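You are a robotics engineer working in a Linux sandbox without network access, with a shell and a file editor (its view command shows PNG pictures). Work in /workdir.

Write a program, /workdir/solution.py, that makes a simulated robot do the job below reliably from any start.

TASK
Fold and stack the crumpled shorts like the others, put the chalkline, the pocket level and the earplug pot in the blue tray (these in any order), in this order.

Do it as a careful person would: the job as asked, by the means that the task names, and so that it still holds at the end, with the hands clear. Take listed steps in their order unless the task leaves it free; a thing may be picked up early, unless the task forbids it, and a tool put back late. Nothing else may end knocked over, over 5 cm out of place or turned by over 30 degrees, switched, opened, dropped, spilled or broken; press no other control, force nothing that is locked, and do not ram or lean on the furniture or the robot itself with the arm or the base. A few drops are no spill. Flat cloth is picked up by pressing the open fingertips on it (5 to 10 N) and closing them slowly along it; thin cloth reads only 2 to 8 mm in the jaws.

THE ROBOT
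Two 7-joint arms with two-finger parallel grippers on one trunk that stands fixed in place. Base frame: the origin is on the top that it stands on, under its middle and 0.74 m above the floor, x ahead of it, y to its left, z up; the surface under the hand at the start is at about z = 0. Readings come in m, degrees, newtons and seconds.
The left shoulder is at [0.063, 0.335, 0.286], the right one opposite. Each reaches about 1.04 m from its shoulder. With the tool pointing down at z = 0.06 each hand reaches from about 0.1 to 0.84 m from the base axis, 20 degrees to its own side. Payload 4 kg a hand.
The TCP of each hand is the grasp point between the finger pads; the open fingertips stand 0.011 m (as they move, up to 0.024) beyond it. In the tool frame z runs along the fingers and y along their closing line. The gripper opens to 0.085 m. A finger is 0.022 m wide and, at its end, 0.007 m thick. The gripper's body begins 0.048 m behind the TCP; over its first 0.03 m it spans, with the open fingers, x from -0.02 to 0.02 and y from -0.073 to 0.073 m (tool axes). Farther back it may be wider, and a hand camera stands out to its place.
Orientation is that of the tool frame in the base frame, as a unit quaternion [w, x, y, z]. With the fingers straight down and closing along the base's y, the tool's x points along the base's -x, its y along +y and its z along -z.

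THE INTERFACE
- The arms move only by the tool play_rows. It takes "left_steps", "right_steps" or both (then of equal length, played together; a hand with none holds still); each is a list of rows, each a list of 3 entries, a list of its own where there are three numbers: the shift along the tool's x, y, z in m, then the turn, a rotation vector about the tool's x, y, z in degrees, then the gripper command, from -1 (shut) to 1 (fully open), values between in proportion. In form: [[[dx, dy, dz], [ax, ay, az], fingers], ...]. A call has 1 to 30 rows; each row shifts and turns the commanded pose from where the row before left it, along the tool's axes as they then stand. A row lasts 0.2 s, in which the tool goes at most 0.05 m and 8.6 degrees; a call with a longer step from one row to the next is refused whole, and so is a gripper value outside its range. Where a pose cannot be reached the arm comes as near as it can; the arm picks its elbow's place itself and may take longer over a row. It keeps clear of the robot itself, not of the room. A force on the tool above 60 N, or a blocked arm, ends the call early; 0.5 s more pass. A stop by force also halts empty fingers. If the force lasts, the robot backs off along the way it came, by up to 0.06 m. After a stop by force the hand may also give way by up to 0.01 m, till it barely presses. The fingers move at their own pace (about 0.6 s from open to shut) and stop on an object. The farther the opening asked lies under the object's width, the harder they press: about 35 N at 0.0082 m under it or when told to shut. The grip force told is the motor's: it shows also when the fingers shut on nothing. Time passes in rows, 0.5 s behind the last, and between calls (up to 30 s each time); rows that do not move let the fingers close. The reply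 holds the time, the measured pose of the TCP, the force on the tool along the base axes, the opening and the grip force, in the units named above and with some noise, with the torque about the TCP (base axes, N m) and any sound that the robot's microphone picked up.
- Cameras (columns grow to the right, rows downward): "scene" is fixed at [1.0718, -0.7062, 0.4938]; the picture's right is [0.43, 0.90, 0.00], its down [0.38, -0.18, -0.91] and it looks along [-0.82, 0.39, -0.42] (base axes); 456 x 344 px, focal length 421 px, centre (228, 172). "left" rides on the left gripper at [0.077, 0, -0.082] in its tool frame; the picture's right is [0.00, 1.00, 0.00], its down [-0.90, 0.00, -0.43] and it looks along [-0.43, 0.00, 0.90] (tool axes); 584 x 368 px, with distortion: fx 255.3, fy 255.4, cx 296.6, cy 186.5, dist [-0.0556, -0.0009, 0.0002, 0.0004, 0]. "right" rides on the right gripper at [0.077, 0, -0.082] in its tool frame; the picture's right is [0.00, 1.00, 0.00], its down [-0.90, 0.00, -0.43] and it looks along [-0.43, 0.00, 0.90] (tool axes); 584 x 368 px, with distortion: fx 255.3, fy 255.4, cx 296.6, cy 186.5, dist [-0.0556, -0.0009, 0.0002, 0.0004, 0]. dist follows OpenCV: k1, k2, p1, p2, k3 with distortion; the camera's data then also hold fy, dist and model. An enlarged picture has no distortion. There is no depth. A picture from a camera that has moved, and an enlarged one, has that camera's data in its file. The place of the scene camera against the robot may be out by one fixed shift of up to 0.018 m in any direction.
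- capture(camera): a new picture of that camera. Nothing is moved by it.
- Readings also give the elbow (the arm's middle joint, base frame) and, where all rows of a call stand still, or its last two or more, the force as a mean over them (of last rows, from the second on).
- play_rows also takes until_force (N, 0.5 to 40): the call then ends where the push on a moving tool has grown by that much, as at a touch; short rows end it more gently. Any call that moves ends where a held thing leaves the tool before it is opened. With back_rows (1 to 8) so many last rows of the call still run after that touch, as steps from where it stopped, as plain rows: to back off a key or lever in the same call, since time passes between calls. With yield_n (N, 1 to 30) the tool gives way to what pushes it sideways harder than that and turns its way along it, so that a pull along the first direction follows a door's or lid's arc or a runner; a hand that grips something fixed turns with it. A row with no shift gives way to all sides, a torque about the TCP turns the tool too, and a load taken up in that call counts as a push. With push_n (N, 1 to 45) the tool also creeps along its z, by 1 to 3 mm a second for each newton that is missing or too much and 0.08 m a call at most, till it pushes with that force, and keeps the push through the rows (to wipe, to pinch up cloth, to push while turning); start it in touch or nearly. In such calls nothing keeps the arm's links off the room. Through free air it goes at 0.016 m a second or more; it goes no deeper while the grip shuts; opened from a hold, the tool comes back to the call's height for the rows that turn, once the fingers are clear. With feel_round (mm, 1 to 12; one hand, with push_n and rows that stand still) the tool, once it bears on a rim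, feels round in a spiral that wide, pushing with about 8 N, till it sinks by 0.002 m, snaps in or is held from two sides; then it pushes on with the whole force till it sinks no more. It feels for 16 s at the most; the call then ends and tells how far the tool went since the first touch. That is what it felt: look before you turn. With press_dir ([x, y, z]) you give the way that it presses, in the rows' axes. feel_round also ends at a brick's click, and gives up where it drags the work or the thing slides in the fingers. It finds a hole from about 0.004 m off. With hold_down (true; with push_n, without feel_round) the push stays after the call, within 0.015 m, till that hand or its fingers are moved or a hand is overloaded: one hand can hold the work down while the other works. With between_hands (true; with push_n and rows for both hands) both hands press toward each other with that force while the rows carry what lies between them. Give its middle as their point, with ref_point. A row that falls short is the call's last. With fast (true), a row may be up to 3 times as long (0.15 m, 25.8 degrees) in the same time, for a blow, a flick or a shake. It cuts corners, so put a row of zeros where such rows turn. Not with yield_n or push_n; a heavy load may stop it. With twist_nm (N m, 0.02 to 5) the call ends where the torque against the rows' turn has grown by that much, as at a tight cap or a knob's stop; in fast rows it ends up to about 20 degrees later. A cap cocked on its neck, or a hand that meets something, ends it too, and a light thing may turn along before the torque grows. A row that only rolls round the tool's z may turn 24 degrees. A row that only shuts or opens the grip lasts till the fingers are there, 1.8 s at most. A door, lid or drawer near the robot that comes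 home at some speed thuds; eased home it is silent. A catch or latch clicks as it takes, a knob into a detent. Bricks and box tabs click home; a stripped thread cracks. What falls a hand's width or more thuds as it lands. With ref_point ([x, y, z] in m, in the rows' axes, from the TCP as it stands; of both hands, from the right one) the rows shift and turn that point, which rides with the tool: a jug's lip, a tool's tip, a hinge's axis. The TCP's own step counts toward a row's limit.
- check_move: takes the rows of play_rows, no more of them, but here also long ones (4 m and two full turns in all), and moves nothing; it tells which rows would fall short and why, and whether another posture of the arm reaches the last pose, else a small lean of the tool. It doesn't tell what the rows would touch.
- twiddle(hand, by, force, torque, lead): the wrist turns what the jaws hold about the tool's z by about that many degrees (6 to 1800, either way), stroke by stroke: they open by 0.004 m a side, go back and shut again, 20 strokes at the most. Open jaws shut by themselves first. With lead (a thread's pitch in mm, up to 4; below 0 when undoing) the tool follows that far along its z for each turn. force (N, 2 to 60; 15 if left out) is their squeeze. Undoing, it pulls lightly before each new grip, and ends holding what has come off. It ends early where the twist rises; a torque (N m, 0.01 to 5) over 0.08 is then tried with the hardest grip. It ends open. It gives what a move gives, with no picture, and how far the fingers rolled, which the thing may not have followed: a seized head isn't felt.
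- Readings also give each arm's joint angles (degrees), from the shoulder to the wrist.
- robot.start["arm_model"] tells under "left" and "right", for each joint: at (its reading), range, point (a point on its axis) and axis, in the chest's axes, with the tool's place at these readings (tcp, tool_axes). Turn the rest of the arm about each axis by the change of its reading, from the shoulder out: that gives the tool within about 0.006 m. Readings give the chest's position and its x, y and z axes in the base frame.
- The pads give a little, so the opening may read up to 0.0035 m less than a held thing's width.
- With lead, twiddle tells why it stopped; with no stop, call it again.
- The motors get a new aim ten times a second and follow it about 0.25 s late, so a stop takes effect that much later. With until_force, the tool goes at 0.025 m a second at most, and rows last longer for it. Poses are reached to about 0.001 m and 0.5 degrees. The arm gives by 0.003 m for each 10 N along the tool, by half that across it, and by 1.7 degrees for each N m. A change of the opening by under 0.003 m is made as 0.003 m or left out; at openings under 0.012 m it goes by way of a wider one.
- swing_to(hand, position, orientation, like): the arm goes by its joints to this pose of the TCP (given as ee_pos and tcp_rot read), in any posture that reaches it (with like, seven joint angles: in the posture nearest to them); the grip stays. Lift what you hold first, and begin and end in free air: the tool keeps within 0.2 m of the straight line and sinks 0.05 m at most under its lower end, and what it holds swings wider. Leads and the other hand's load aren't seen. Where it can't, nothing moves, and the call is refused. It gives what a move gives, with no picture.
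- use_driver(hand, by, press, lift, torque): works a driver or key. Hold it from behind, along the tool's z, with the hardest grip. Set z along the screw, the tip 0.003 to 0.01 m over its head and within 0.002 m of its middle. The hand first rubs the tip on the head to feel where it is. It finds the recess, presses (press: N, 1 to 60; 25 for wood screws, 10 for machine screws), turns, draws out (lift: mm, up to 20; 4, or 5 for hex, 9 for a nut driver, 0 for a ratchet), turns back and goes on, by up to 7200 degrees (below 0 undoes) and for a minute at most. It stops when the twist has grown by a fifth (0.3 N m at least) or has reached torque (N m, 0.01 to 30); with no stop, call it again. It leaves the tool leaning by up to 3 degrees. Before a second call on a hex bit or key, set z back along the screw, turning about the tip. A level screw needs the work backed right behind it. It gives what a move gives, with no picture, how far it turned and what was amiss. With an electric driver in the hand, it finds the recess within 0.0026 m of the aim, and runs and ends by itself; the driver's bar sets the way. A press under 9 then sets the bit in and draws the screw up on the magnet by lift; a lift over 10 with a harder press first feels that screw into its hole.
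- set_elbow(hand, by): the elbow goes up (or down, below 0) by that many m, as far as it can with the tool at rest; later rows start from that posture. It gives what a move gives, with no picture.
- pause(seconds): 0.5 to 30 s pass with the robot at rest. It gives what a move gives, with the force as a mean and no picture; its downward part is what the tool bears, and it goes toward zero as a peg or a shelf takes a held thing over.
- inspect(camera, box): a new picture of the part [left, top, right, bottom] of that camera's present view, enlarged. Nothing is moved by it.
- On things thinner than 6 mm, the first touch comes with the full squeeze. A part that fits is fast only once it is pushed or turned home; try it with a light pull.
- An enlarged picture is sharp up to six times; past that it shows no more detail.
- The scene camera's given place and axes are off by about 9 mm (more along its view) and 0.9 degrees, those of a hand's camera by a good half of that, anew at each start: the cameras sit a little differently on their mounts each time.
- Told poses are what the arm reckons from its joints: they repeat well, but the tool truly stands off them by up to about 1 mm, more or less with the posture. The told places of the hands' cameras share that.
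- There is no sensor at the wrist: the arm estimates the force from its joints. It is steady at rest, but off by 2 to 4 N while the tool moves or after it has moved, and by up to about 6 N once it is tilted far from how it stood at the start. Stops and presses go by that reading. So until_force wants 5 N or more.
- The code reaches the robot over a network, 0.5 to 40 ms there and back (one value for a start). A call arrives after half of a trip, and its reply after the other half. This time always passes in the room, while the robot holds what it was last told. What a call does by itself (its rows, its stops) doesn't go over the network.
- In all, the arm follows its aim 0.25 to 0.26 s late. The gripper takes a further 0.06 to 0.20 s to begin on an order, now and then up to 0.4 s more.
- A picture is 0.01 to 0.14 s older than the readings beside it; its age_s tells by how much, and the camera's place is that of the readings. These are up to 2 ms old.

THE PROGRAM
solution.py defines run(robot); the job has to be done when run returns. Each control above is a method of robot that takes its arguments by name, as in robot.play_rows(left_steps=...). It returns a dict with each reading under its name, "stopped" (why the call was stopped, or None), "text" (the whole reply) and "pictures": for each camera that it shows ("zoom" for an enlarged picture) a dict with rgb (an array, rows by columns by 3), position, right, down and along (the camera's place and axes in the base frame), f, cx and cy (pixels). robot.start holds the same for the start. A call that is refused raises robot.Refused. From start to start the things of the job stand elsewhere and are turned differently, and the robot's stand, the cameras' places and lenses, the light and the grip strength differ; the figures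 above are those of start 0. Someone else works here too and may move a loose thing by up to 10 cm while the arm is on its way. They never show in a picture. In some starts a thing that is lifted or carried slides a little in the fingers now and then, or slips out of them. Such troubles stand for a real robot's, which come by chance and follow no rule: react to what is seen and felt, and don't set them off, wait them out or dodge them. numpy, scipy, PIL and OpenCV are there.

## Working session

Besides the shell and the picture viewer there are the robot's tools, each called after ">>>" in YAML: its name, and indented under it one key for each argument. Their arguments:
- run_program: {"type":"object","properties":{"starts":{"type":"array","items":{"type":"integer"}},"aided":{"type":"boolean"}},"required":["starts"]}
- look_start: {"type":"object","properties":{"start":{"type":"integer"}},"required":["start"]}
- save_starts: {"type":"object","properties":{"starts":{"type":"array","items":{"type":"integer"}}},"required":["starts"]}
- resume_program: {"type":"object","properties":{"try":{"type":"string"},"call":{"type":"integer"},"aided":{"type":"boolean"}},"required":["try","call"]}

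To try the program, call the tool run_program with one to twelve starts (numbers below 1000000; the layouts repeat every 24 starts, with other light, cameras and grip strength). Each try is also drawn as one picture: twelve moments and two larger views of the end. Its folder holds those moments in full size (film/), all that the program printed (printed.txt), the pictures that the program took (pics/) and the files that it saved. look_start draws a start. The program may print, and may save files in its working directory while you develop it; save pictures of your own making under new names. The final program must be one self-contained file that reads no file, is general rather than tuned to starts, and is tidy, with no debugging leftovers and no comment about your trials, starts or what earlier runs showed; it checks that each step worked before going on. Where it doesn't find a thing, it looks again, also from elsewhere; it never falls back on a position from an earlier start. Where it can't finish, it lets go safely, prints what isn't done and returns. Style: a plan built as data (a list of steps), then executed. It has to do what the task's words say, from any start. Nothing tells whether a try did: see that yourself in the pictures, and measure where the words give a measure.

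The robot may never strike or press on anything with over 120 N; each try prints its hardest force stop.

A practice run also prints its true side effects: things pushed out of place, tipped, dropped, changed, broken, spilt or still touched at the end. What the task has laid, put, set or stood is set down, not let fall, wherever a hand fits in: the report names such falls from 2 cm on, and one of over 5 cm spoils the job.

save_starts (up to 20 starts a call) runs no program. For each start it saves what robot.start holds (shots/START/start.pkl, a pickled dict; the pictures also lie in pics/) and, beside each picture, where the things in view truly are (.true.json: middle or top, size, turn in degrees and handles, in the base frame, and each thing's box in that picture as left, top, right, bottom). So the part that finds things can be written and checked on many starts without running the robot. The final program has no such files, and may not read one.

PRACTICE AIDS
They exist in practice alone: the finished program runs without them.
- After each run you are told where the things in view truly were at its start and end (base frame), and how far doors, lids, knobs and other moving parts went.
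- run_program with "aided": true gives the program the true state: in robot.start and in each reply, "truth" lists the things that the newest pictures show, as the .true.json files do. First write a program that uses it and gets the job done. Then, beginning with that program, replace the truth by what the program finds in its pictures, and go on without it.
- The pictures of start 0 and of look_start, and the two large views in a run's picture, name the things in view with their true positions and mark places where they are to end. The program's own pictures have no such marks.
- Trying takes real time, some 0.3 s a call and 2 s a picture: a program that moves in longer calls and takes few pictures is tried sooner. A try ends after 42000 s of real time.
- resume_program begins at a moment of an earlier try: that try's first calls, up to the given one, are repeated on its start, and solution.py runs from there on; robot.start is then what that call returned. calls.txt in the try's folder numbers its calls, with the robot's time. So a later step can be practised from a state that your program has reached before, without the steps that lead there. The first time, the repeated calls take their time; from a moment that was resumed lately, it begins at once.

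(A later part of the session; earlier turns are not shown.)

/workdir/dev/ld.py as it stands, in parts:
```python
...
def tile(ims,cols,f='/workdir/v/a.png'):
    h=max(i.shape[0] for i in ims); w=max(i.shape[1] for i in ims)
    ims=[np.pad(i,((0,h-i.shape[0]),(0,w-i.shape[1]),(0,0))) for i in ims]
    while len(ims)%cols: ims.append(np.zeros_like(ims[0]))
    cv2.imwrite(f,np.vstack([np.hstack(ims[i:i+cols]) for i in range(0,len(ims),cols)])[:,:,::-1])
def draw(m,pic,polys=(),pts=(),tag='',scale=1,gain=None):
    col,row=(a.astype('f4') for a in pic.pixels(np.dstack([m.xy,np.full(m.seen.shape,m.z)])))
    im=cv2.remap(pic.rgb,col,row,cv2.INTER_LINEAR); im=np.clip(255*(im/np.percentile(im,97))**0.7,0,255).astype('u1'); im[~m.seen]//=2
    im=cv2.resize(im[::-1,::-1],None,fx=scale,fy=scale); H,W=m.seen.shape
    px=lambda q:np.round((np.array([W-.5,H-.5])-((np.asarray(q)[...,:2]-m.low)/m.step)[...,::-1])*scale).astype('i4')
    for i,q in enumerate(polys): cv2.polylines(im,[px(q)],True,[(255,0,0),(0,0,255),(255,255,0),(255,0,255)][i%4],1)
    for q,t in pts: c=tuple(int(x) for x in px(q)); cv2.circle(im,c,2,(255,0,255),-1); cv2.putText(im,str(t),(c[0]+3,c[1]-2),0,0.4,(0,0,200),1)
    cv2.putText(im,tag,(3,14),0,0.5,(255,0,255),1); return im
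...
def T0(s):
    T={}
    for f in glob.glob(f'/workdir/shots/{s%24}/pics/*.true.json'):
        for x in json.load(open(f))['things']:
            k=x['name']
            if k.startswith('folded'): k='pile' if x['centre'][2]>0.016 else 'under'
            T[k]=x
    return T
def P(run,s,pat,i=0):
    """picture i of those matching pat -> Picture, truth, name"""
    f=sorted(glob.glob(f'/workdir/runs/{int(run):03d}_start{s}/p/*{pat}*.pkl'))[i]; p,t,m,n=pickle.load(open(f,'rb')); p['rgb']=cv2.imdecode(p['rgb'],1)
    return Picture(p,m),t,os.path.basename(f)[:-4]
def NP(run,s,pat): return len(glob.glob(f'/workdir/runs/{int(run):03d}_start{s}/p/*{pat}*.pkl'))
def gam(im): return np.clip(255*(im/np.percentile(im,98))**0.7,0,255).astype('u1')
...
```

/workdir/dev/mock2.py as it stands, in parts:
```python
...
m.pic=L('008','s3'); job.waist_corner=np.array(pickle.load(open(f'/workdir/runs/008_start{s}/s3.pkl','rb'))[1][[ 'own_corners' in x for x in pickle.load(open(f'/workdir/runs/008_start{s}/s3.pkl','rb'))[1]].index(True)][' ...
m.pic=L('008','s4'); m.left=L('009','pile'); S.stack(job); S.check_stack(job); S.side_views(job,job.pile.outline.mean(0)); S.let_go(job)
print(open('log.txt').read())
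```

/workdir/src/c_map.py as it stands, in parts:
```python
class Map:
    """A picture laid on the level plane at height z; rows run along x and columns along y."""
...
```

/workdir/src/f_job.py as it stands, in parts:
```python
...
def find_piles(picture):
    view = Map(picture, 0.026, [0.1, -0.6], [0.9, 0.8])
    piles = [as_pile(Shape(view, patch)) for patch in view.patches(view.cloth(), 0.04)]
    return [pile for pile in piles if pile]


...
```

>>> run_program:
  starts: [1,3,4,8,2,5,12,13,0,21,16,19]
  aided: true

```text
start 1: the program ran to its end; ended at 201 s after 78 calls; force stops 0; side effects: none; picture: runs/014_start1/film.png
truly, at the start (base frame, m): green work shorts middle [0.576, -0.66, 0.033], its own corners (two of the hem, then the upper outer ends) [[0.624, -0.681, 0.001], [0.649, -0.566, 0.001], [0.548, -0.525, 0.003], [0.484, -0.663, 0.003]], the middle of its top edge [0.58, -0.58, 0.001], 18% lying open; chalkline middle [0.164, 0.099, 0.023], turned 167.0 degrees; blue tray top [0.269, 0.237, 0.013], turned 1.0 degrees; pocket level middle [0.277, 0.002, 0.019], turned 71.0 degrees; earplug pot middle [0.201, -0.002, 0.029], turned -107.0 degrees; folded green shorts middle [0.544, 0.194, 0.024], turned 91.0 degrees; folded green shorts middle [0.563, 0.208, 0.008], turned 89.0 degrees
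truly, at the end (base frame, m): green work shorts middle [0.423, -0.194, 0.007], its own corners (two of the hem, then the upper outer ends) [[0.656, 0.045, 0.032], [0.488, -0.502, 0.015], [0.24, -0.107, 0.036], [0.214, -0.109, 0.017]], the middle of its top edge [0.236, -0.266, 0.018], 69% lying open; chalkline middle [0.164, 0.099, 0.023], turned 167.0 degrees; blue tray top [0.269, 0.237, 0.013], turned 1.0 degrees; pocket level middle [0.277, 0.002, 0.019], turned 71.0 degrees; earplug pot middle [0.201, -0.002, 0.029], turned -107.0 degrees; blue tray middle [0.269, 0.237, 0.029], turned 1.0 degrees
Stopped: the legs do not lie flat. Not done: lay hem on hem; fold the shorts across, onto the pile; see that they lie like the others.

start 3: the program ran to its end; ended at 181 s after 73 calls; force stops 0; side effects: none; picture: runs/014_start3/film.png
truly, at the start (base frame, m): green work shorts middle [0.568, -0.73, 0.033], its own corners (two of the hem, then the upper outer ends) [[0.62, -0.727, 0.001], [0.589, -0.613, 0.001], [0.481, -0.624, 0.003], [0.487, -0.775, 0.003]], the middle of its top edge [0.534, -0.658, 0.001], 18% lying open; chalkline middle [0.169, 0.01, 0.023], turned 25.0 degrees; blue tray top [0.272, 0.138, 0.013], turned -1.0 degrees; pocket level middle [0.216, -0.11, 0.019], turned 117.0 degrees; earplug pot middle [0.336, -0.033, 0.029], turned -1.0 degrees; folded green shorts middle [0.544, 0.1, 0.024], turned 90.0 degrees; folded green shorts middle [0.564, 0.114, 0.008], turned 87.0 degrees; pocket job board middle [0.27, 0.053, 0.005], turned -1.0 degrees; blue tray middle [0.272, 0.138, 0.029], turned -1.0 degrees
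truly, at the end (base frame, m): green work shorts middle [0.432, -0.309, 0.008], its own corners (two of the hem, then the upper outer ends) [[0.722, -0.117, 0.012], [0.468, -0.596, 0.012], [0.217, -0.196, 0.028], [0.256, -0.189, 0.006]], the middle of its top edge [0.248, -0.355, 0.012], 66% lying open; chalkline middle [0.169, 0.01, 0.023], turned 25.0 degrees; blue tray top [0.272, 0.138, 0.013], turned -1.0 degrees; pocket level middle [0.216, -0.11, 0.019], turned 117.0 degrees; earplug pot middle [0.336, -0.033, 0.029], turned -1.0 degrees
Stopped: the legs do not lie flat. Not done: lay hem on hem; fold the shorts across, onto the pile; see that they lie like the others.

start 4: the program ran to its end; ended at 177 s after 74 calls; force stops 0; side effects: none; picture: runs/014_start4/film.png
truly, at the start (base frame, m): green work shorts middle [0.566, -0.799, 0.033], its own corners (two of the hem, then the upper outer ends) [[0.618, -0.787, 0.001], [0.568, -0.68, 0.001], [0.463, -0.708, 0.003], [0.495, -0.857, 0.003]], the middle of its top edge [0.521, -0.733, 0.001], 18% lying open; chalkline middle [0.232, -0.094, 0.023], turned 8.0 degrees; blue tray top [0.272, 0.042, 0.013], turned 2.0 degrees; pocket level middle [0.254, -0.212, 0.019], turned -82.0 degrees; earplug pot middle [0.318, -0.1, 0.029], turned 151.0 degrees; folded green shorts middle [0.544, -0.006, 0.024], turned 91.0 degrees; folded green shorts middle [0.563, 0.008, 0.008], turned 89.0 degrees; pocket job board middle [0.274, -0.043, 0.005], turned 2.0 degrees; blue tray middle [0.272, 0.042, 0.029], turned 2.0 degrees
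truly, at the end (base frame, m): green work shorts middle [0.46, -0.599, 0.017], its own corners (two of the hem, then the upper outer ends) [[0.47, -0.868, 0.015], [0.507, -0.225, 0.014], [0.57, -0.602, 0.025], [0.363, -0.746, 0.002]], the middle of its top edge [0.517, -0.677, 0.002], 39% lying open; chalkline middle [0.232, -0.094, 0.023], turned 8.0 degrees; blue tray top [0.272, 0.042, 0.013], turned 2.0 degrees; pocket level middle [0.254, -0.212, 0.019], turned -82.0 degrees; earplug pot middle [0.318, -0.1, 0.029], turned 151.0 degrees; folded green shorts middle [0.544, -0.006, 0.024], turned 91.0 degrees; folded green shorts middle [0.563, 0.008, 0.008], turned 89.0 degrees; pocket job board middle [0.274, -0.043, 0.005], turned 2.0 degrees; blue tray middle [0.272, 0.042, 0.029], turned 2.0 degrees
Stopped: the waistband does not come free. Not done: free the waistband of the crumpled shorts; spread the shorts; lay waist corner on waist corner; lay hem on hem; fold the shorts across, onto the pile; see that they lie like the others.

start 8: the program ran to its end; ended at 232 s after 98 calls; force stops 0; side effects: none; picture: runs/014_start8/film.png
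truly, at the start (base frame, m): green work shorts middle [0.561, -0.752, 0.033], its own corners (two of the hem, then the upper outer ends) [[0.61, -0.773, 0.001], [0.633, -0.657, 0.001], [0.531, -0.618, 0.003], [0.469, -0.757, 0.003]], the middle of its top edge [0.563, -0.672, 0.001], 18% lying open; chalkline middle [0.184, -0.01, 0.023], turned -29.0 degrees; blue tray top [0.224, 0.144, 0.013], turned 10.0 degrees; pocket level middle [0.289, -0.098, 0.019], turned 137.0 degrees; earplug pot middle [0.32, -0.011, 0.029], turned 10.0 degrees; folded green shorts middle [0.54, 0.101, 0.024], turned 90.0 degrees; folded green shorts middle [0.559, 0.115, 0.008], turned 88.0 degrees; pocket job board middle [0.239, 0.061, 0.005], turned 10.0 degrees
truly, at the end (base frame, m): green work shorts middle [0.489, -0.231, 0.007], its own corners (two of the hem, then the upper outer ends) [[0.718, -0.088, 0.004], [0.722, -0.085, 0.011], [0.264, -0.169, 0.025], [0.26, -0.196, 0.006]], the middle of its top edge [0.266, -0.331, 0.02], 47% lying open; chalkline middle [0.184, -0.01, 0.023], turned -29.0 degrees; blue tray top [0.224, 0.144, 0.013], turned 10.0 degrees; pocket level middle [0.289, -0.098, 0.019], turned 137.0 degrees; earplug pot middle [0.32, -0.011, 0.029], turned 10.0 degrees; folded green shorts middle [0.54, 0.101, 0.024], turned 90.0 degrees; folded green shorts middle [0.559, 0.115, 0.008], turned 88.0 degrees
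Stopped: the right arm fell short. Not done: lay hem on hem; fold the shorts across, onto the pile; see that they lie like the others.

start 2: the program ran to its end; ended at 168 s after 70 calls; force stops 0; side effects: none; picture: runs/014_start2/film.png
truly, at the start (base frame, m): green work shorts middle [0.557, -0.561, 0.033], its own corners (two of the hem, then the upper outer ends) [[0.609, -0.552, 0.001], [0.564, -0.442, 0.001], [0.458, -0.466, 0.003], [0.482, -0.615, 0.003]], the middle of its top edge [0.515, -0.493, 0.001], 18% lying open; chalkline middle [0.211, 0.199, 0.023], turned 2.0 degrees; blue tray top [0.265, 0.331, 0.013], turned -4.0 degrees; pocket level middle [0.254, 0.082, 0.019], turned 32.0 degrees; earplug pot middle [0.163, 0.108, 0.029], turned 93.0 degrees; folded green shorts middle [0.544, 0.294, 0.024], turned 91.0 degrees; folded green shorts middle [0.563, 0.308, 0.008], turned 89.0 degrees; pocket job board middle [0.259, 0.246, 0.005], turned -4.0 degrees; blue tray middle [0.265, 0.331, 0.029], turned -4.0 degrees
truly, at the end (base frame, m): green work shorts middle [0.43, -0.107, 0.007], its own corners (two of the hem, then the upper outer ends) [[0.698, 0.097, 0.015], [0.507, -0.374, 0.02], [0.234, -0.008, 0.034], [0.241, -0.004, 0.005]], the middle of its top edge [0.238, -0.16, 0.012], 65% lying open; chalkline middle [0.211, 0.199, 0.023], turned 2.0 degrees; blue tray top [0.265, 0.331, 0.013], turned -4.0 degrees; pocket level middle [0.254, 0.082, 0.019], turned 32.0 degrees; earplug pot middle [0.163, 0.108, 0.029], turned 93.0 degrees; blue tray middle [0.265, 0.331, 0.029], turned -4.0 degrees; folded green shorts middle [0.544, 0.294, 0.024], turned 91.0 degrees; folded green shorts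 middle [0.563, 0.308, 0.008], turned 89.0 degrees
Stopped: the legs do not lie flat. Not done: lay hem on hem; fold the shorts across, onto the pile; see that they lie like the others.

start 5: the program ran to its end; ended at 282 s after 114 calls; force stops 0; side effects: none; picture: runs/014_start5/film.png
truly, at the start (base frame, m): green work shorts middle [0.576, -0.529, 0.033], its own corners (two of the hem, then the upper outer ends) [[0.629, -0.53, 0.001], [0.606, -0.414, 0.001], [0.497, -0.417, 0.003], [0.492, -0.568, 0.003]], the middle of its top edge [0.548, -0.454, 0.001], 18% lying open; chalkline middle [0.236, 0.243, 0.023], turned -22.0 degrees; blue tray top [0.269, 0.374, 0.013], turned -5.0 degrees; pocket level middle [0.177, 0.138, 0.019], turned -171.0 degrees; earplug pot middle [0.323, 0.199, 0.029], turned -5.0 degrees; pocket job board middle [0.262, 0.289, 0.005], turned -5.0 degrees; folded green shorts middle [0.544, 0.294, 0.024], turned 91.0 degrees
truly, at the end (base frame, m): green work shorts middle [0.562, 0.273, 0.042], its own corners (two of the hem, then the upper outer ends) [[0.495, 0.437, 0.045], [0.51, 0.428, 0.033], [0.425, 0.334, 0.057], [0.415, 0.321, 0.053]], the middle of its top edge [0.413, 0.165, 0.053], 30% lying open; chalkline middle [0.236, 0.243, 0.023], turned -22.0 degrees; blue tray top [0.269, 0.374, 0.013], turned -5.0 degrees; pocket level middle [0.177, 0.138, 0.019], turned -171.0 degrees; earplug pot middle [0.323, 0.199, 0.029], turned -5.0 degrees; blue tray middle [0.269, 0.374, 0.029], turned -5.0 degrees; folded green shorts middle [0.544, 0.294, 0.024], turned 91.0 degrees; folded green shorts middle [0.563, 0.308, 0.008], turned 89.0 degrees; pocket job board middle [0.262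, 0.289, 0.005], turned -5.0 degrees

start 12: the program ran to its end; ended at 124 s after 49 calls; force stops 0; side effects: none; picture: runs/014_start12/film.png
truly, at the start (base frame, m): green work shorts middle [0.519, -0.532, 0.033], its own corners (two of the hem, then the upper outer ends) [[0.569, -0.547, 0.001], [0.577, -0.429, 0.001], [0.471, -0.403, 0.003], [0.428, -0.548, 0.003]], the middle of its top edge [0.511, -0.453, 0.001], 18% lying open; chalkline middle [0.163, 0.228, 0.023], turned -96.0 degrees; blue tray top [0.245, 0.376, 0.013], turned 1.0 degrees; pocket level middle [0.237, 0.145, 0.019], turned 103.0 degrees; earplug pot middle [0.317, 0.207, 0.029], turned 1.0 degrees; folded green shorts middle [0.531, 0.21, 0.024], turned 91.0 degrees; folded green shorts middle [0.55, 0.225, 0.008], turned 89.0 degrees; pocket job board middle [0.247, 0.291, 0.005], turned 1.0 degrees; blue tray middle [0.245, 0.376, 0.029], turned 1.0 degrees
truly, at the end (base frame, m): green work shorts middle [0.477, -0.306, 0.018], its own corners (two of the hem, then the upper outer ends) [[0.461, -0.349, 0.002], [0.482, -0.644, 0.003], [0.592, -0.264, 0.006], [0.484, -0.015, 0.004]], the middle of its top edge [0.487, -0.157, 0.002], 38% lying open; chalkline middle [0.163, 0.228, 0.023], turned -96.0 degrees; blue tray top [0.245, 0.376, 0.013], turned 1.0 degrees; pocket level middle [0.237, 0.145, 0.019], turned 103.0 degrees; earplug pot middle [0.317, 0.207, 0.029], turned 1.0 degrees; folded green shorts middle [0.531, 0.21, 0.024], turned 91.0 degrees; folded green shorts middle [0.55, 0.225, 0.008], turned 89.0 degrees; blue tray middle [0.245, 0.376, 0.029], turned 1.0 degrees; pocket job board middle [0.247, 0.291, 0.005],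 turned 1.0 degrees
Stopped: a corner of the shorts is no longer where it was seen. Not done: free the waistband of the crumpled shorts; spread the shorts; lay waist corner on waist corner; lay hem on hem; fold the shorts across, onto the pile; see that they lie like the others.

start 13: the program ran to its end; ended at 208 s after 91 calls; force stops 0; side effects: none; picture: runs/014_start13/film.png
truly, at the start (base frame, m): green work shorts middle [0.559, -0.54, 0.033], its own corners (two of the hem, then the upper outer ends) [[0.612, -0.546, 0.001], [0.599, -0.428, 0.001], [0.49, -0.422, 0.003], [0.473, -0.572, 0.003]], the middle of its top edge [0.538, -0.464, 0.001], 18% lying open; chalkline middle [0.305, 0.106, 0.023], turned 63.0 degrees; blue tray top [0.28, 0.345, 0.013], turned 0.0 degrees; pocket level middle [0.162, 0.129, 0.018], turned -153.0 degrees; earplug pot middle [0.331, 0.233, 0.029], turned 4.0 degrees; pocket job board middle [0.28, 0.26, 0.005], turned 0.0 degrees; blue tray middle [0.28, 0.345, 0.029], turned 0.0 degrees; folded green shorts middle [0.544, 0.294, 0.024], turned 91.0 degrees; folded green shorts middle [0.563, 0.308, 0.008], turned 89.0 degrees
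truly, at the end (base frame, m): green work shorts middle [0.466, -0.028, 0.007], its own corners (two of the hem, then the upper outer ends) [[0.69, 0.13, 0.014], [0.7, 0.085, 0.011], [0.244, 0.014, 0.021], [0.237, -0.004, 0.017]], the middle of its top edge [0.258, -0.155, 0.023], 49% lying open; chalkline middle [0.305, 0.106, 0.023], turned 63.0 degrees; blue tray top [0.28, 0.345, 0.013], turned 0.0 degrees; pocket level middle [0.162, 0.129, 0.018], turned -153.0 degrees; earplug pot middle [0.331, 0.233, 0.029], turned 4.0 degrees; folded green shorts middle [0.544, 0.294, 0.024], turned 91.0 degrees
Stopped: the pile is not seen. Not done: fold the shorts across, onto the pile; see that they lie like the others.

start 0: the program ran to its end; ended at 192 s after 80 calls; force stops 0; side effects: none; picture: runs/014_start0/film.png
truly, at the start (base frame, m): green work shorts middle [0.526, -0.709, 0.033], its own corners (two of the hem, then the upper outer ends) [[0.578, -0.705, 0.001], [0.543, -0.591, 0.001], [0.435, -0.606, 0.003], [0.447, -0.757, 0.003]], the middle of its top edge [0.49, -0.638, 0.001], 18% lying open; chalkline middle [0.224, -0.023, 0.023], turned -97.0 degrees; blue tray top [0.23, 0.195, 0.013], turned 0.0 degrees; pocket level middle [0.129, -0.033, 0.019], turned 173.0 degrees; earplug pot middle [0.106, 0.038, 0.025], turned 72.0 degrees; folded green shorts middle [0.494, 0.143, 0.024], turned 91.0 degrees; folded green shorts middle [0.513, 0.158, 0.008], turned 89.0 degrees; pocket job board middle [0.23, 0.11, 0.005], turned 0.0 degrees
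truly, at the end (base frame, m): green work shorts middle [0.366, -0.243, 0.007], its own corners (two of the hem, then the upper outer ends) [[0.608, -0.008, 0.028], [0.412, -0.558, 0.015], [0.181, -0.151, 0.034], [0.163, -0.153, 0.019]], the middle of its top edge [0.177, -0.3, 0.022], 68% lying open; chalkline middle [0.224, -0.023, 0.023], turned -97.0 degrees; blue tray top [0.23, 0.195, 0.013], turned 0.0 degrees; pocket level middle [0.129, -0.033, 0.019], turned 173.0 degrees; earplug pot middle [0.106, 0.038, 0.025], turned 72.0 degrees
Stopped: the legs do not lie flat. Not done: lay hem on hem; fold the shorts across, onto the pile; see that they lie like the others.

start 21: the program ran to its end; ended at 188 s after 76 calls; force stops 0; side effects: none; picture: runs/014_start21/film.png
truly, at the start (base frame, m): green work shorts middle [0.397, -0.747, 0.033], its own corners (two of the hem, then the upper outer ends) [[0.449, -0.749, 0.001], [0.429, -0.632, 0.001], [0.32, -0.632, 0.003], [0.312, -0.784, 0.003]], the middle of its top edge [0.37, -0.671, 0.001], 18% lying open; chalkline middle [0.136, 0.01, 0.023], turned 6.0 degrees; blue tray top [0.18, 0.145, 0.013], turned 0.0 degrees; pocket level middle [0.211, -0.118, 0.018], turned -74.0 degrees; earplug pot middle [0.216, -0.015, 0.029], turned 172.0 degrees; folded green shorts middle [0.444, 0.093, 0.024], turned 91.0 degrees; folded green shorts middle [0.463, 0.108, 0.008], turned 89.0 degrees
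truly, at the end (base frame, m): green work shorts middle [0.325, -0.311, 0.008], its own corners (two of the hem, then the upper outer ends) [[0.578, -0.173, 0.019], [0.381, -0.604, 0.014], [0.134, -0.201, 0.025], [0.114, -0.207, 0.019]], the middle of its top edge [0.132, -0.369, 0.018], 59% lying open; chalkline middle [0.136, 0.01, 0.023], turned 6.0 degrees; blue tray top [0.18, 0.145, 0.013], turned 0.0 degrees; pocket level middle [0.211, -0.118, 0.018], turned -74.0 degrees; earplug pot middle [0.216, -0.015, 0.029], turned 172.0 degrees
Stopped: the shorts are not wholly in view. Not done: lay hem on hem; fold the shorts across, onto the pile; see that they lie like the others.

start 16: the program ran to its end; ended at 208 s after 87 calls; force stops 0; side effects: none; picture: runs/014_start16/film.png
truly, at the start (base frame, m): green work shorts middle [0.495, -0.501, 0.033], its own corners (two of the hem, then the upper outer ends) [[0.546, -0.513, 0.001], [0.548, -0.395, 0.001], [0.441, -0.375, 0.003], [0.405, -0.522, 0.003]], the middle of its top edge [0.483, -0.422, 0.001], 18% lying open; chalkline middle [0.225, 0.225, 0.023], turned 10.0 degrees; blue tray top [0.26, 0.363, 0.013], turned 4.0 degrees; pocket level middle [0.211, 0.135, 0.019], turned -116.0 degrees; earplug pot middle [0.315, 0.071, 0.02], turned -177.0 degrees; folded green shorts middle [0.544, 0.294, 0.024], turned 91.0 degrees; folded green shorts middle [0.563, 0.308, 0.008], turned 89.0 degrees; pocket job board middle [0.266, 0.278, 0.005], turned 4.0 degrees; blue tray middle [0.26, 0.363, 0.029], turned 4.0 degrees
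truly, at the end (base frame, m): green work shorts middle [0.497, -0.033, 0.006], its own corners (two of the hem, then the upper outer ends) [[0.735, 0.115, 0.012], [0.729, 0.086, 0.02], [0.269, 0.0, 0.016], [0.287, 0.017, 0.023]], the middle of its top edge [0.274, -0.14, 0.006], 50% lying open; chalkline middle [0.225, 0.225, 0.023], turned 10.0 degrees; blue tray top [0.26, 0.363, 0.013], turned 4.0 degrees; pocket level middle [0.211, 0.135, 0.019], turned -116.0 degrees; earplug pot middle [0.296, 0.072, 0.021], turned -8.0 degrees; folded green shorts middle [0.544, 0.294, 0.024], turned 91.0 degrees
Stopped: the pile is not seen. Not done: fold the shorts across, onto the pile; see that they lie like the others.

start 19: the program ran to its end; ended at 199 s after 79 calls; force stops 0; side effects: none; picture: runs/014_start19/film.png
truly, at the start (base frame, m): green work shorts middle [0.508, -0.572, 0.033], its own corners (two of the hem, then the upper outer ends) [[0.558, -0.588, 0.001], [0.57, -0.47, 0.001], [0.465, -0.442, 0.003], [0.417, -0.585, 0.003]], the middle of its top edge [0.503, -0.493, 0.001], 18% lying open; chalkline middle [0.228, 0.105, 0.023], turned 8.0 degrees; blue tray top [0.268, 0.241, 0.013], turned 2.0 degrees; pocket level middle [0.153, 0.019, 0.017], turned 136.0 degrees; earplug pot middle [0.295, 0.016, 0.029], turned 2.0 degrees; folded green shorts middle [0.544, 0.194, 0.024], turned 91.0 degrees; folded green shorts middle [0.563, 0.208, 0.008], turned 89.0 degrees
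truly, at the end (base frame, m): green work shorts middle [0.414, -0.172, 0.007], its own corners (two of the hem, then the upper outer ends) [[0.655, 0.067, 0.021], [0.456, -0.476, 0.014], [0.222, -0.077, 0.033], [0.203, -0.086, 0.023]], the middle of its top edge [0.229, -0.235, 0.022], 67% lying open; chalkline middle [0.228, 0.105, 0.023], turned 8.0 degrees; blue tray top [0.268, 0.241, 0.013], turned 2.0 degrees; pocket level middle [0.153, 0.019, 0.017], turned 136.0 degrees; earplug pot middle [0.295, 0.016, 0.029], turned 2.0 degrees; blue tray middle [0.268, 0.241, 0.029], turned 2.0 degrees; folded green shorts middle [0.541, 0.223, 0.024], turned 93.0 degrees
Stopped: the legs do not lie flat. Not done: lay hem on hem; fold the shorts across, onto the pile; see that they lie like the others.
```

```bash
cd /workdir; cat > /tmp/t.py <<'E'
exec(open('/workdir/dev/ld.py').read())
ims=[]
S=[1,8,21, 3,2,13,16, 5,0,19]
for s in S:
  for i in range(min(2,NP(14,s,'join_hems-see_shorts'))):
    p,t,n=P(14,s,'join_hems-see_shorts',i); x=[x for x in t if 'own_corners' in x][0]; A=np.array(x['own_corners'][3][:2])
    m=Map(p,0.005,A-[0.05,0.44],A+[0.54,0.22],0.0019)
    ims.append(draw(m,p,[],[(np.array(k),'GHBA'[i]) for i,k in enumerate(x['own_corners'])],f'{s} {n[:3]}'))
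tile(ims,5)
E
python3 /tmp/t.py; for s in 1 3 4 8 2 5 12 13 0 21 16 19; do echo "--$s"; grep -E "seam|stroked|!!|STOP|reach|span" runs/014_start$s/log.txt | sed 's/np.float64//g; s/\[.*//' | cut -c7-60; done | tr '\n' ';' | sed 's/--/\n/g'
```

```text
1;seam 0.019 ;seam 0.132 ;span 0.358;stroked, hem was 0.177;!! Unfolded the legs do not lie flat;
3;seam 0.014 ;seam 0.130 ;span 0.341;!! Unfolded the legs do not lie flat;
4;seam 0.009 ;seam 0.023 ;!! Trouble the waistband does not come free;
8;seam 0.017 ;seam 0.136 ;span 0.355;!! Trouble the right arm fell short;
2;seam 0.162 ;span 0.349;!! Unfolded the legs do not lie flat;
5;seam 0.152 ;span 0.356;
12;!! Trouble a corner of the shorts is no longer where i;
13;seam 0.009 ;seam 0.131 ;span 0.360;!! Trouble the pile is not seen;
0;seam 0.009 ;seam 0.140 ;span 0.356;stroked, hem was 0.184;!! Unfolded the legs do not lie flat;
21;seam 0.012 ;seam 0.117 ;span 0.355;!! Unfolded the shorts are not wholly in view;
16;seam 0.118 ;seam 0.024 ;span 0.344;!! Trouble the pile is not seen;
19;seam 0.143 ;span 0.355;stroked, hem was 0.201;!! Unfolded the legs do not lie flat;
```

View /workdir/v/a.png

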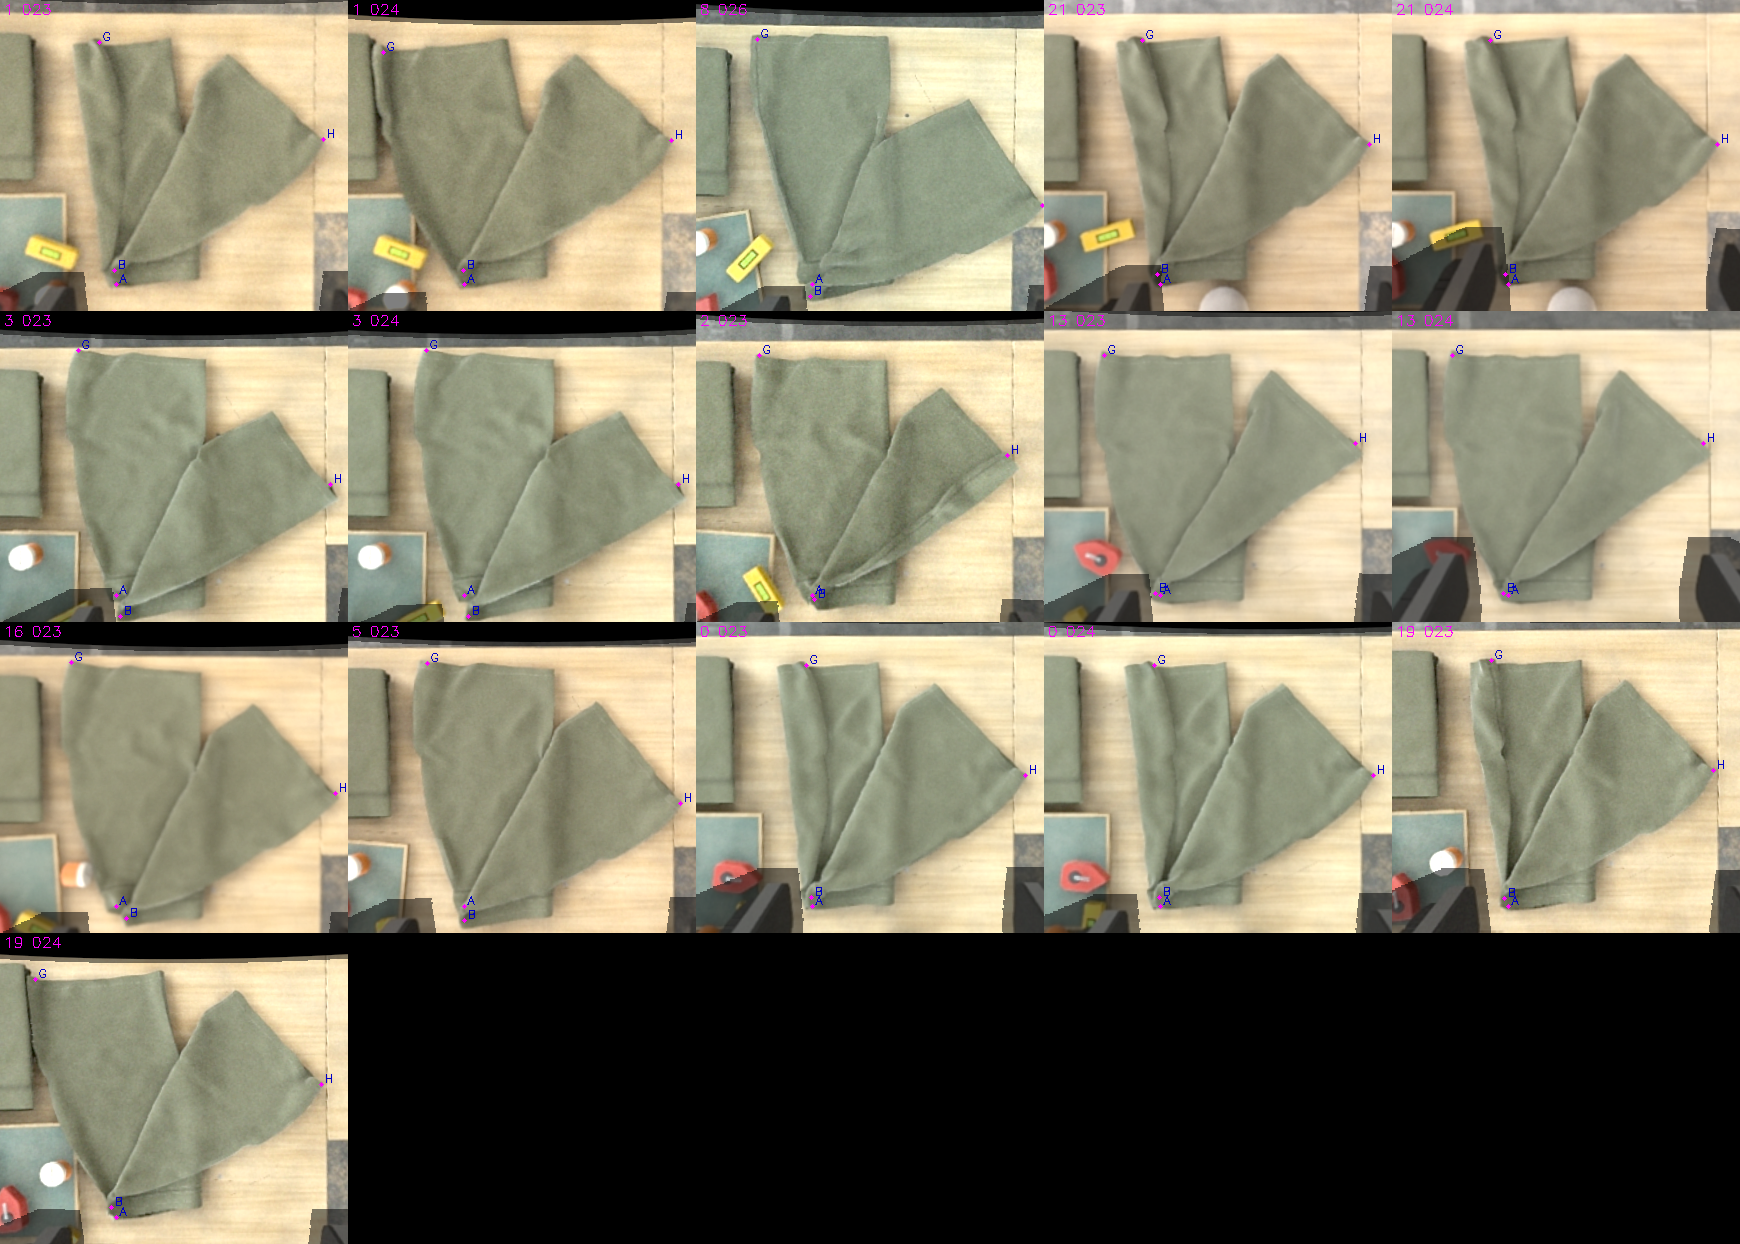

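```bash
cd /workdir; cat > /tmp/t.py <<'E'
exec(open('/workdir/dev/ld.py').read())
ims=[]
def sv(s,i):
    p,t,n=P(14,s,'side_views',i); im=gam(p.rgb)[::-1,::-1][110:350,80:504]; im=cv2.resize(im,None,fx=1.35,fy=1.35); cv2.putText(im,f'{s} {n[:8]}',(3,14),0,0.5,(255,0,255),1); ims.append(im)
for s in (13,16,5): sv(s,0)
sv(5,1); sv(5,2)
p,t,n=P(14,5,'check_stack',0); T=T0(5); c=np.array(T['pile']['centre'][:2]); pl=find_piles(P(14,5,'survey-see_pile')[0])[0]; x=[x for x in t if 'own_corners' in x][0]
m=Map(p,0.045,c-[0.18,0.22],c+[0.18,0.22],0.0011); ims.append(draw(m,p,[pl.outline],[(np.array(k),'GHBA'[i]) for i,k in enumerate(x['own_corners'])],'5')); print(x)
for s in (13,16,5):
    p,t,n=P(14,s,'stack-see_pile',0); c=np.array(T0(s)['pile']['centre'][:2]); x=[x for x in t if 'own_corners' in x][0]
    m=Map(p,0.006,c-[0.34,0.5],c+[0.22,0.2],0.0017); ims.append(draw(m,p,[],[(np.array(k),'GHBA'[i]) for i,k in enumerate(x['own_corners'])],f'{s} {x["top_z"]}'))
tile(ims,3)
E
python3 /tmp/t.py; grep -E "took|carried|half" runs/014_start5/log.txt | sed 's/np.float64//g' | cut -c1-130 | tail -9; tail -5 runs/014_start8/log.txt | cut -c1-200
```

```text
{'name': 'green work shorts', 'centre': [0.562, 0.273, 0.042], 'corners': [[0.414, 0.157, 0.048], [0.669, 0.138, 0.047], [0.678, 0.411, 0.034], [0.497, 0.441, 0.057]], 'top_z': 0.067, 'own_corners': [[0.495, 0.437, 0.045], [0.51, 0.428, 0.033], [0.425, 0.334, 0.057], [0.415, 0.321, 0.053]], 'lies_open': 0.3, 'neck': [0.413, 0.165, 0.053]}
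140.5 carried [('l', [0.633, -0.025, 0.516], -90, 0.0029, 26.8), ('r', [0.632, -0.324, 0.517], -90, 0.0036, 26.3)] [[26.7, 31.6, -
150.4 carried [('l', [0.261, 0.002, 0.014], -135, 0.0029, 26.4), ('r', [0.26, -0.351, 0.013], -45, 0.0036, 26.8)] [[45.6, 37.5, -1
161.7 carried [('r', [0.236, -0.014, 0.017], 45, 0.0036, 26.7)] [[40.9, 37.3, -27.4]]
178.5 took [('r', [0.432, -0.387, 0.003], 5, 0.0025, 26.4)] [(0.04, 95, 0.0)]
182.3 carried [('r', [0.702, 0.089, 0.017], -59, 0.0025, 26.8)] [[33.3, 70.6, 1.2]]
217.4 half -2.7 [ 0.494 -0.163] [0.51  0.097] area 0.116
231.8 took [('l', [0.509, 0.067, 0.006], -93, 0.0072, 21.2), ('r', [0.497, -0.143, 0.008], -93, 0.0068, 19.8)] [(0.07, -3, 0), (0.
236.3 carried [('l', [0.4, 0.373, 0.34], -90, 0.0068, 20.1), ('r', [0.401, 0.161, 0.34], -90, 0.004, 27.0)] [[0.6, 4.2, 8.5], [52.
239.8 carried [('l', [0.663, 0.376, 0.049], -90, 0.0068, 20.2), ('r', [0.666, 0.165, 0.051], -90, 0.0043, 26.6)] [[-0.4, 52.7, 8.5
213.3 took [('r', [0.394, -0.626, 0.004], 1, 0.0024, 38.4)] [(0.04, 91, 0.0)]
217.4 carried [('r', [0.712, -0.096, 0.015], -49, 0.0024, 39.0)] [[20.9, 68.8, 4.5]]
221.8 right hand row 1 (row 1: joint 4 at its end (1 is at the shoulder); short by 0.025 m and 0.0 degrees) [21.0, 83.5, 6.6, 1.5, -6.7, 94.8, -70.3]
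221.8 !! Trouble the right arm fell short
231.8 end, real 1663 s
```

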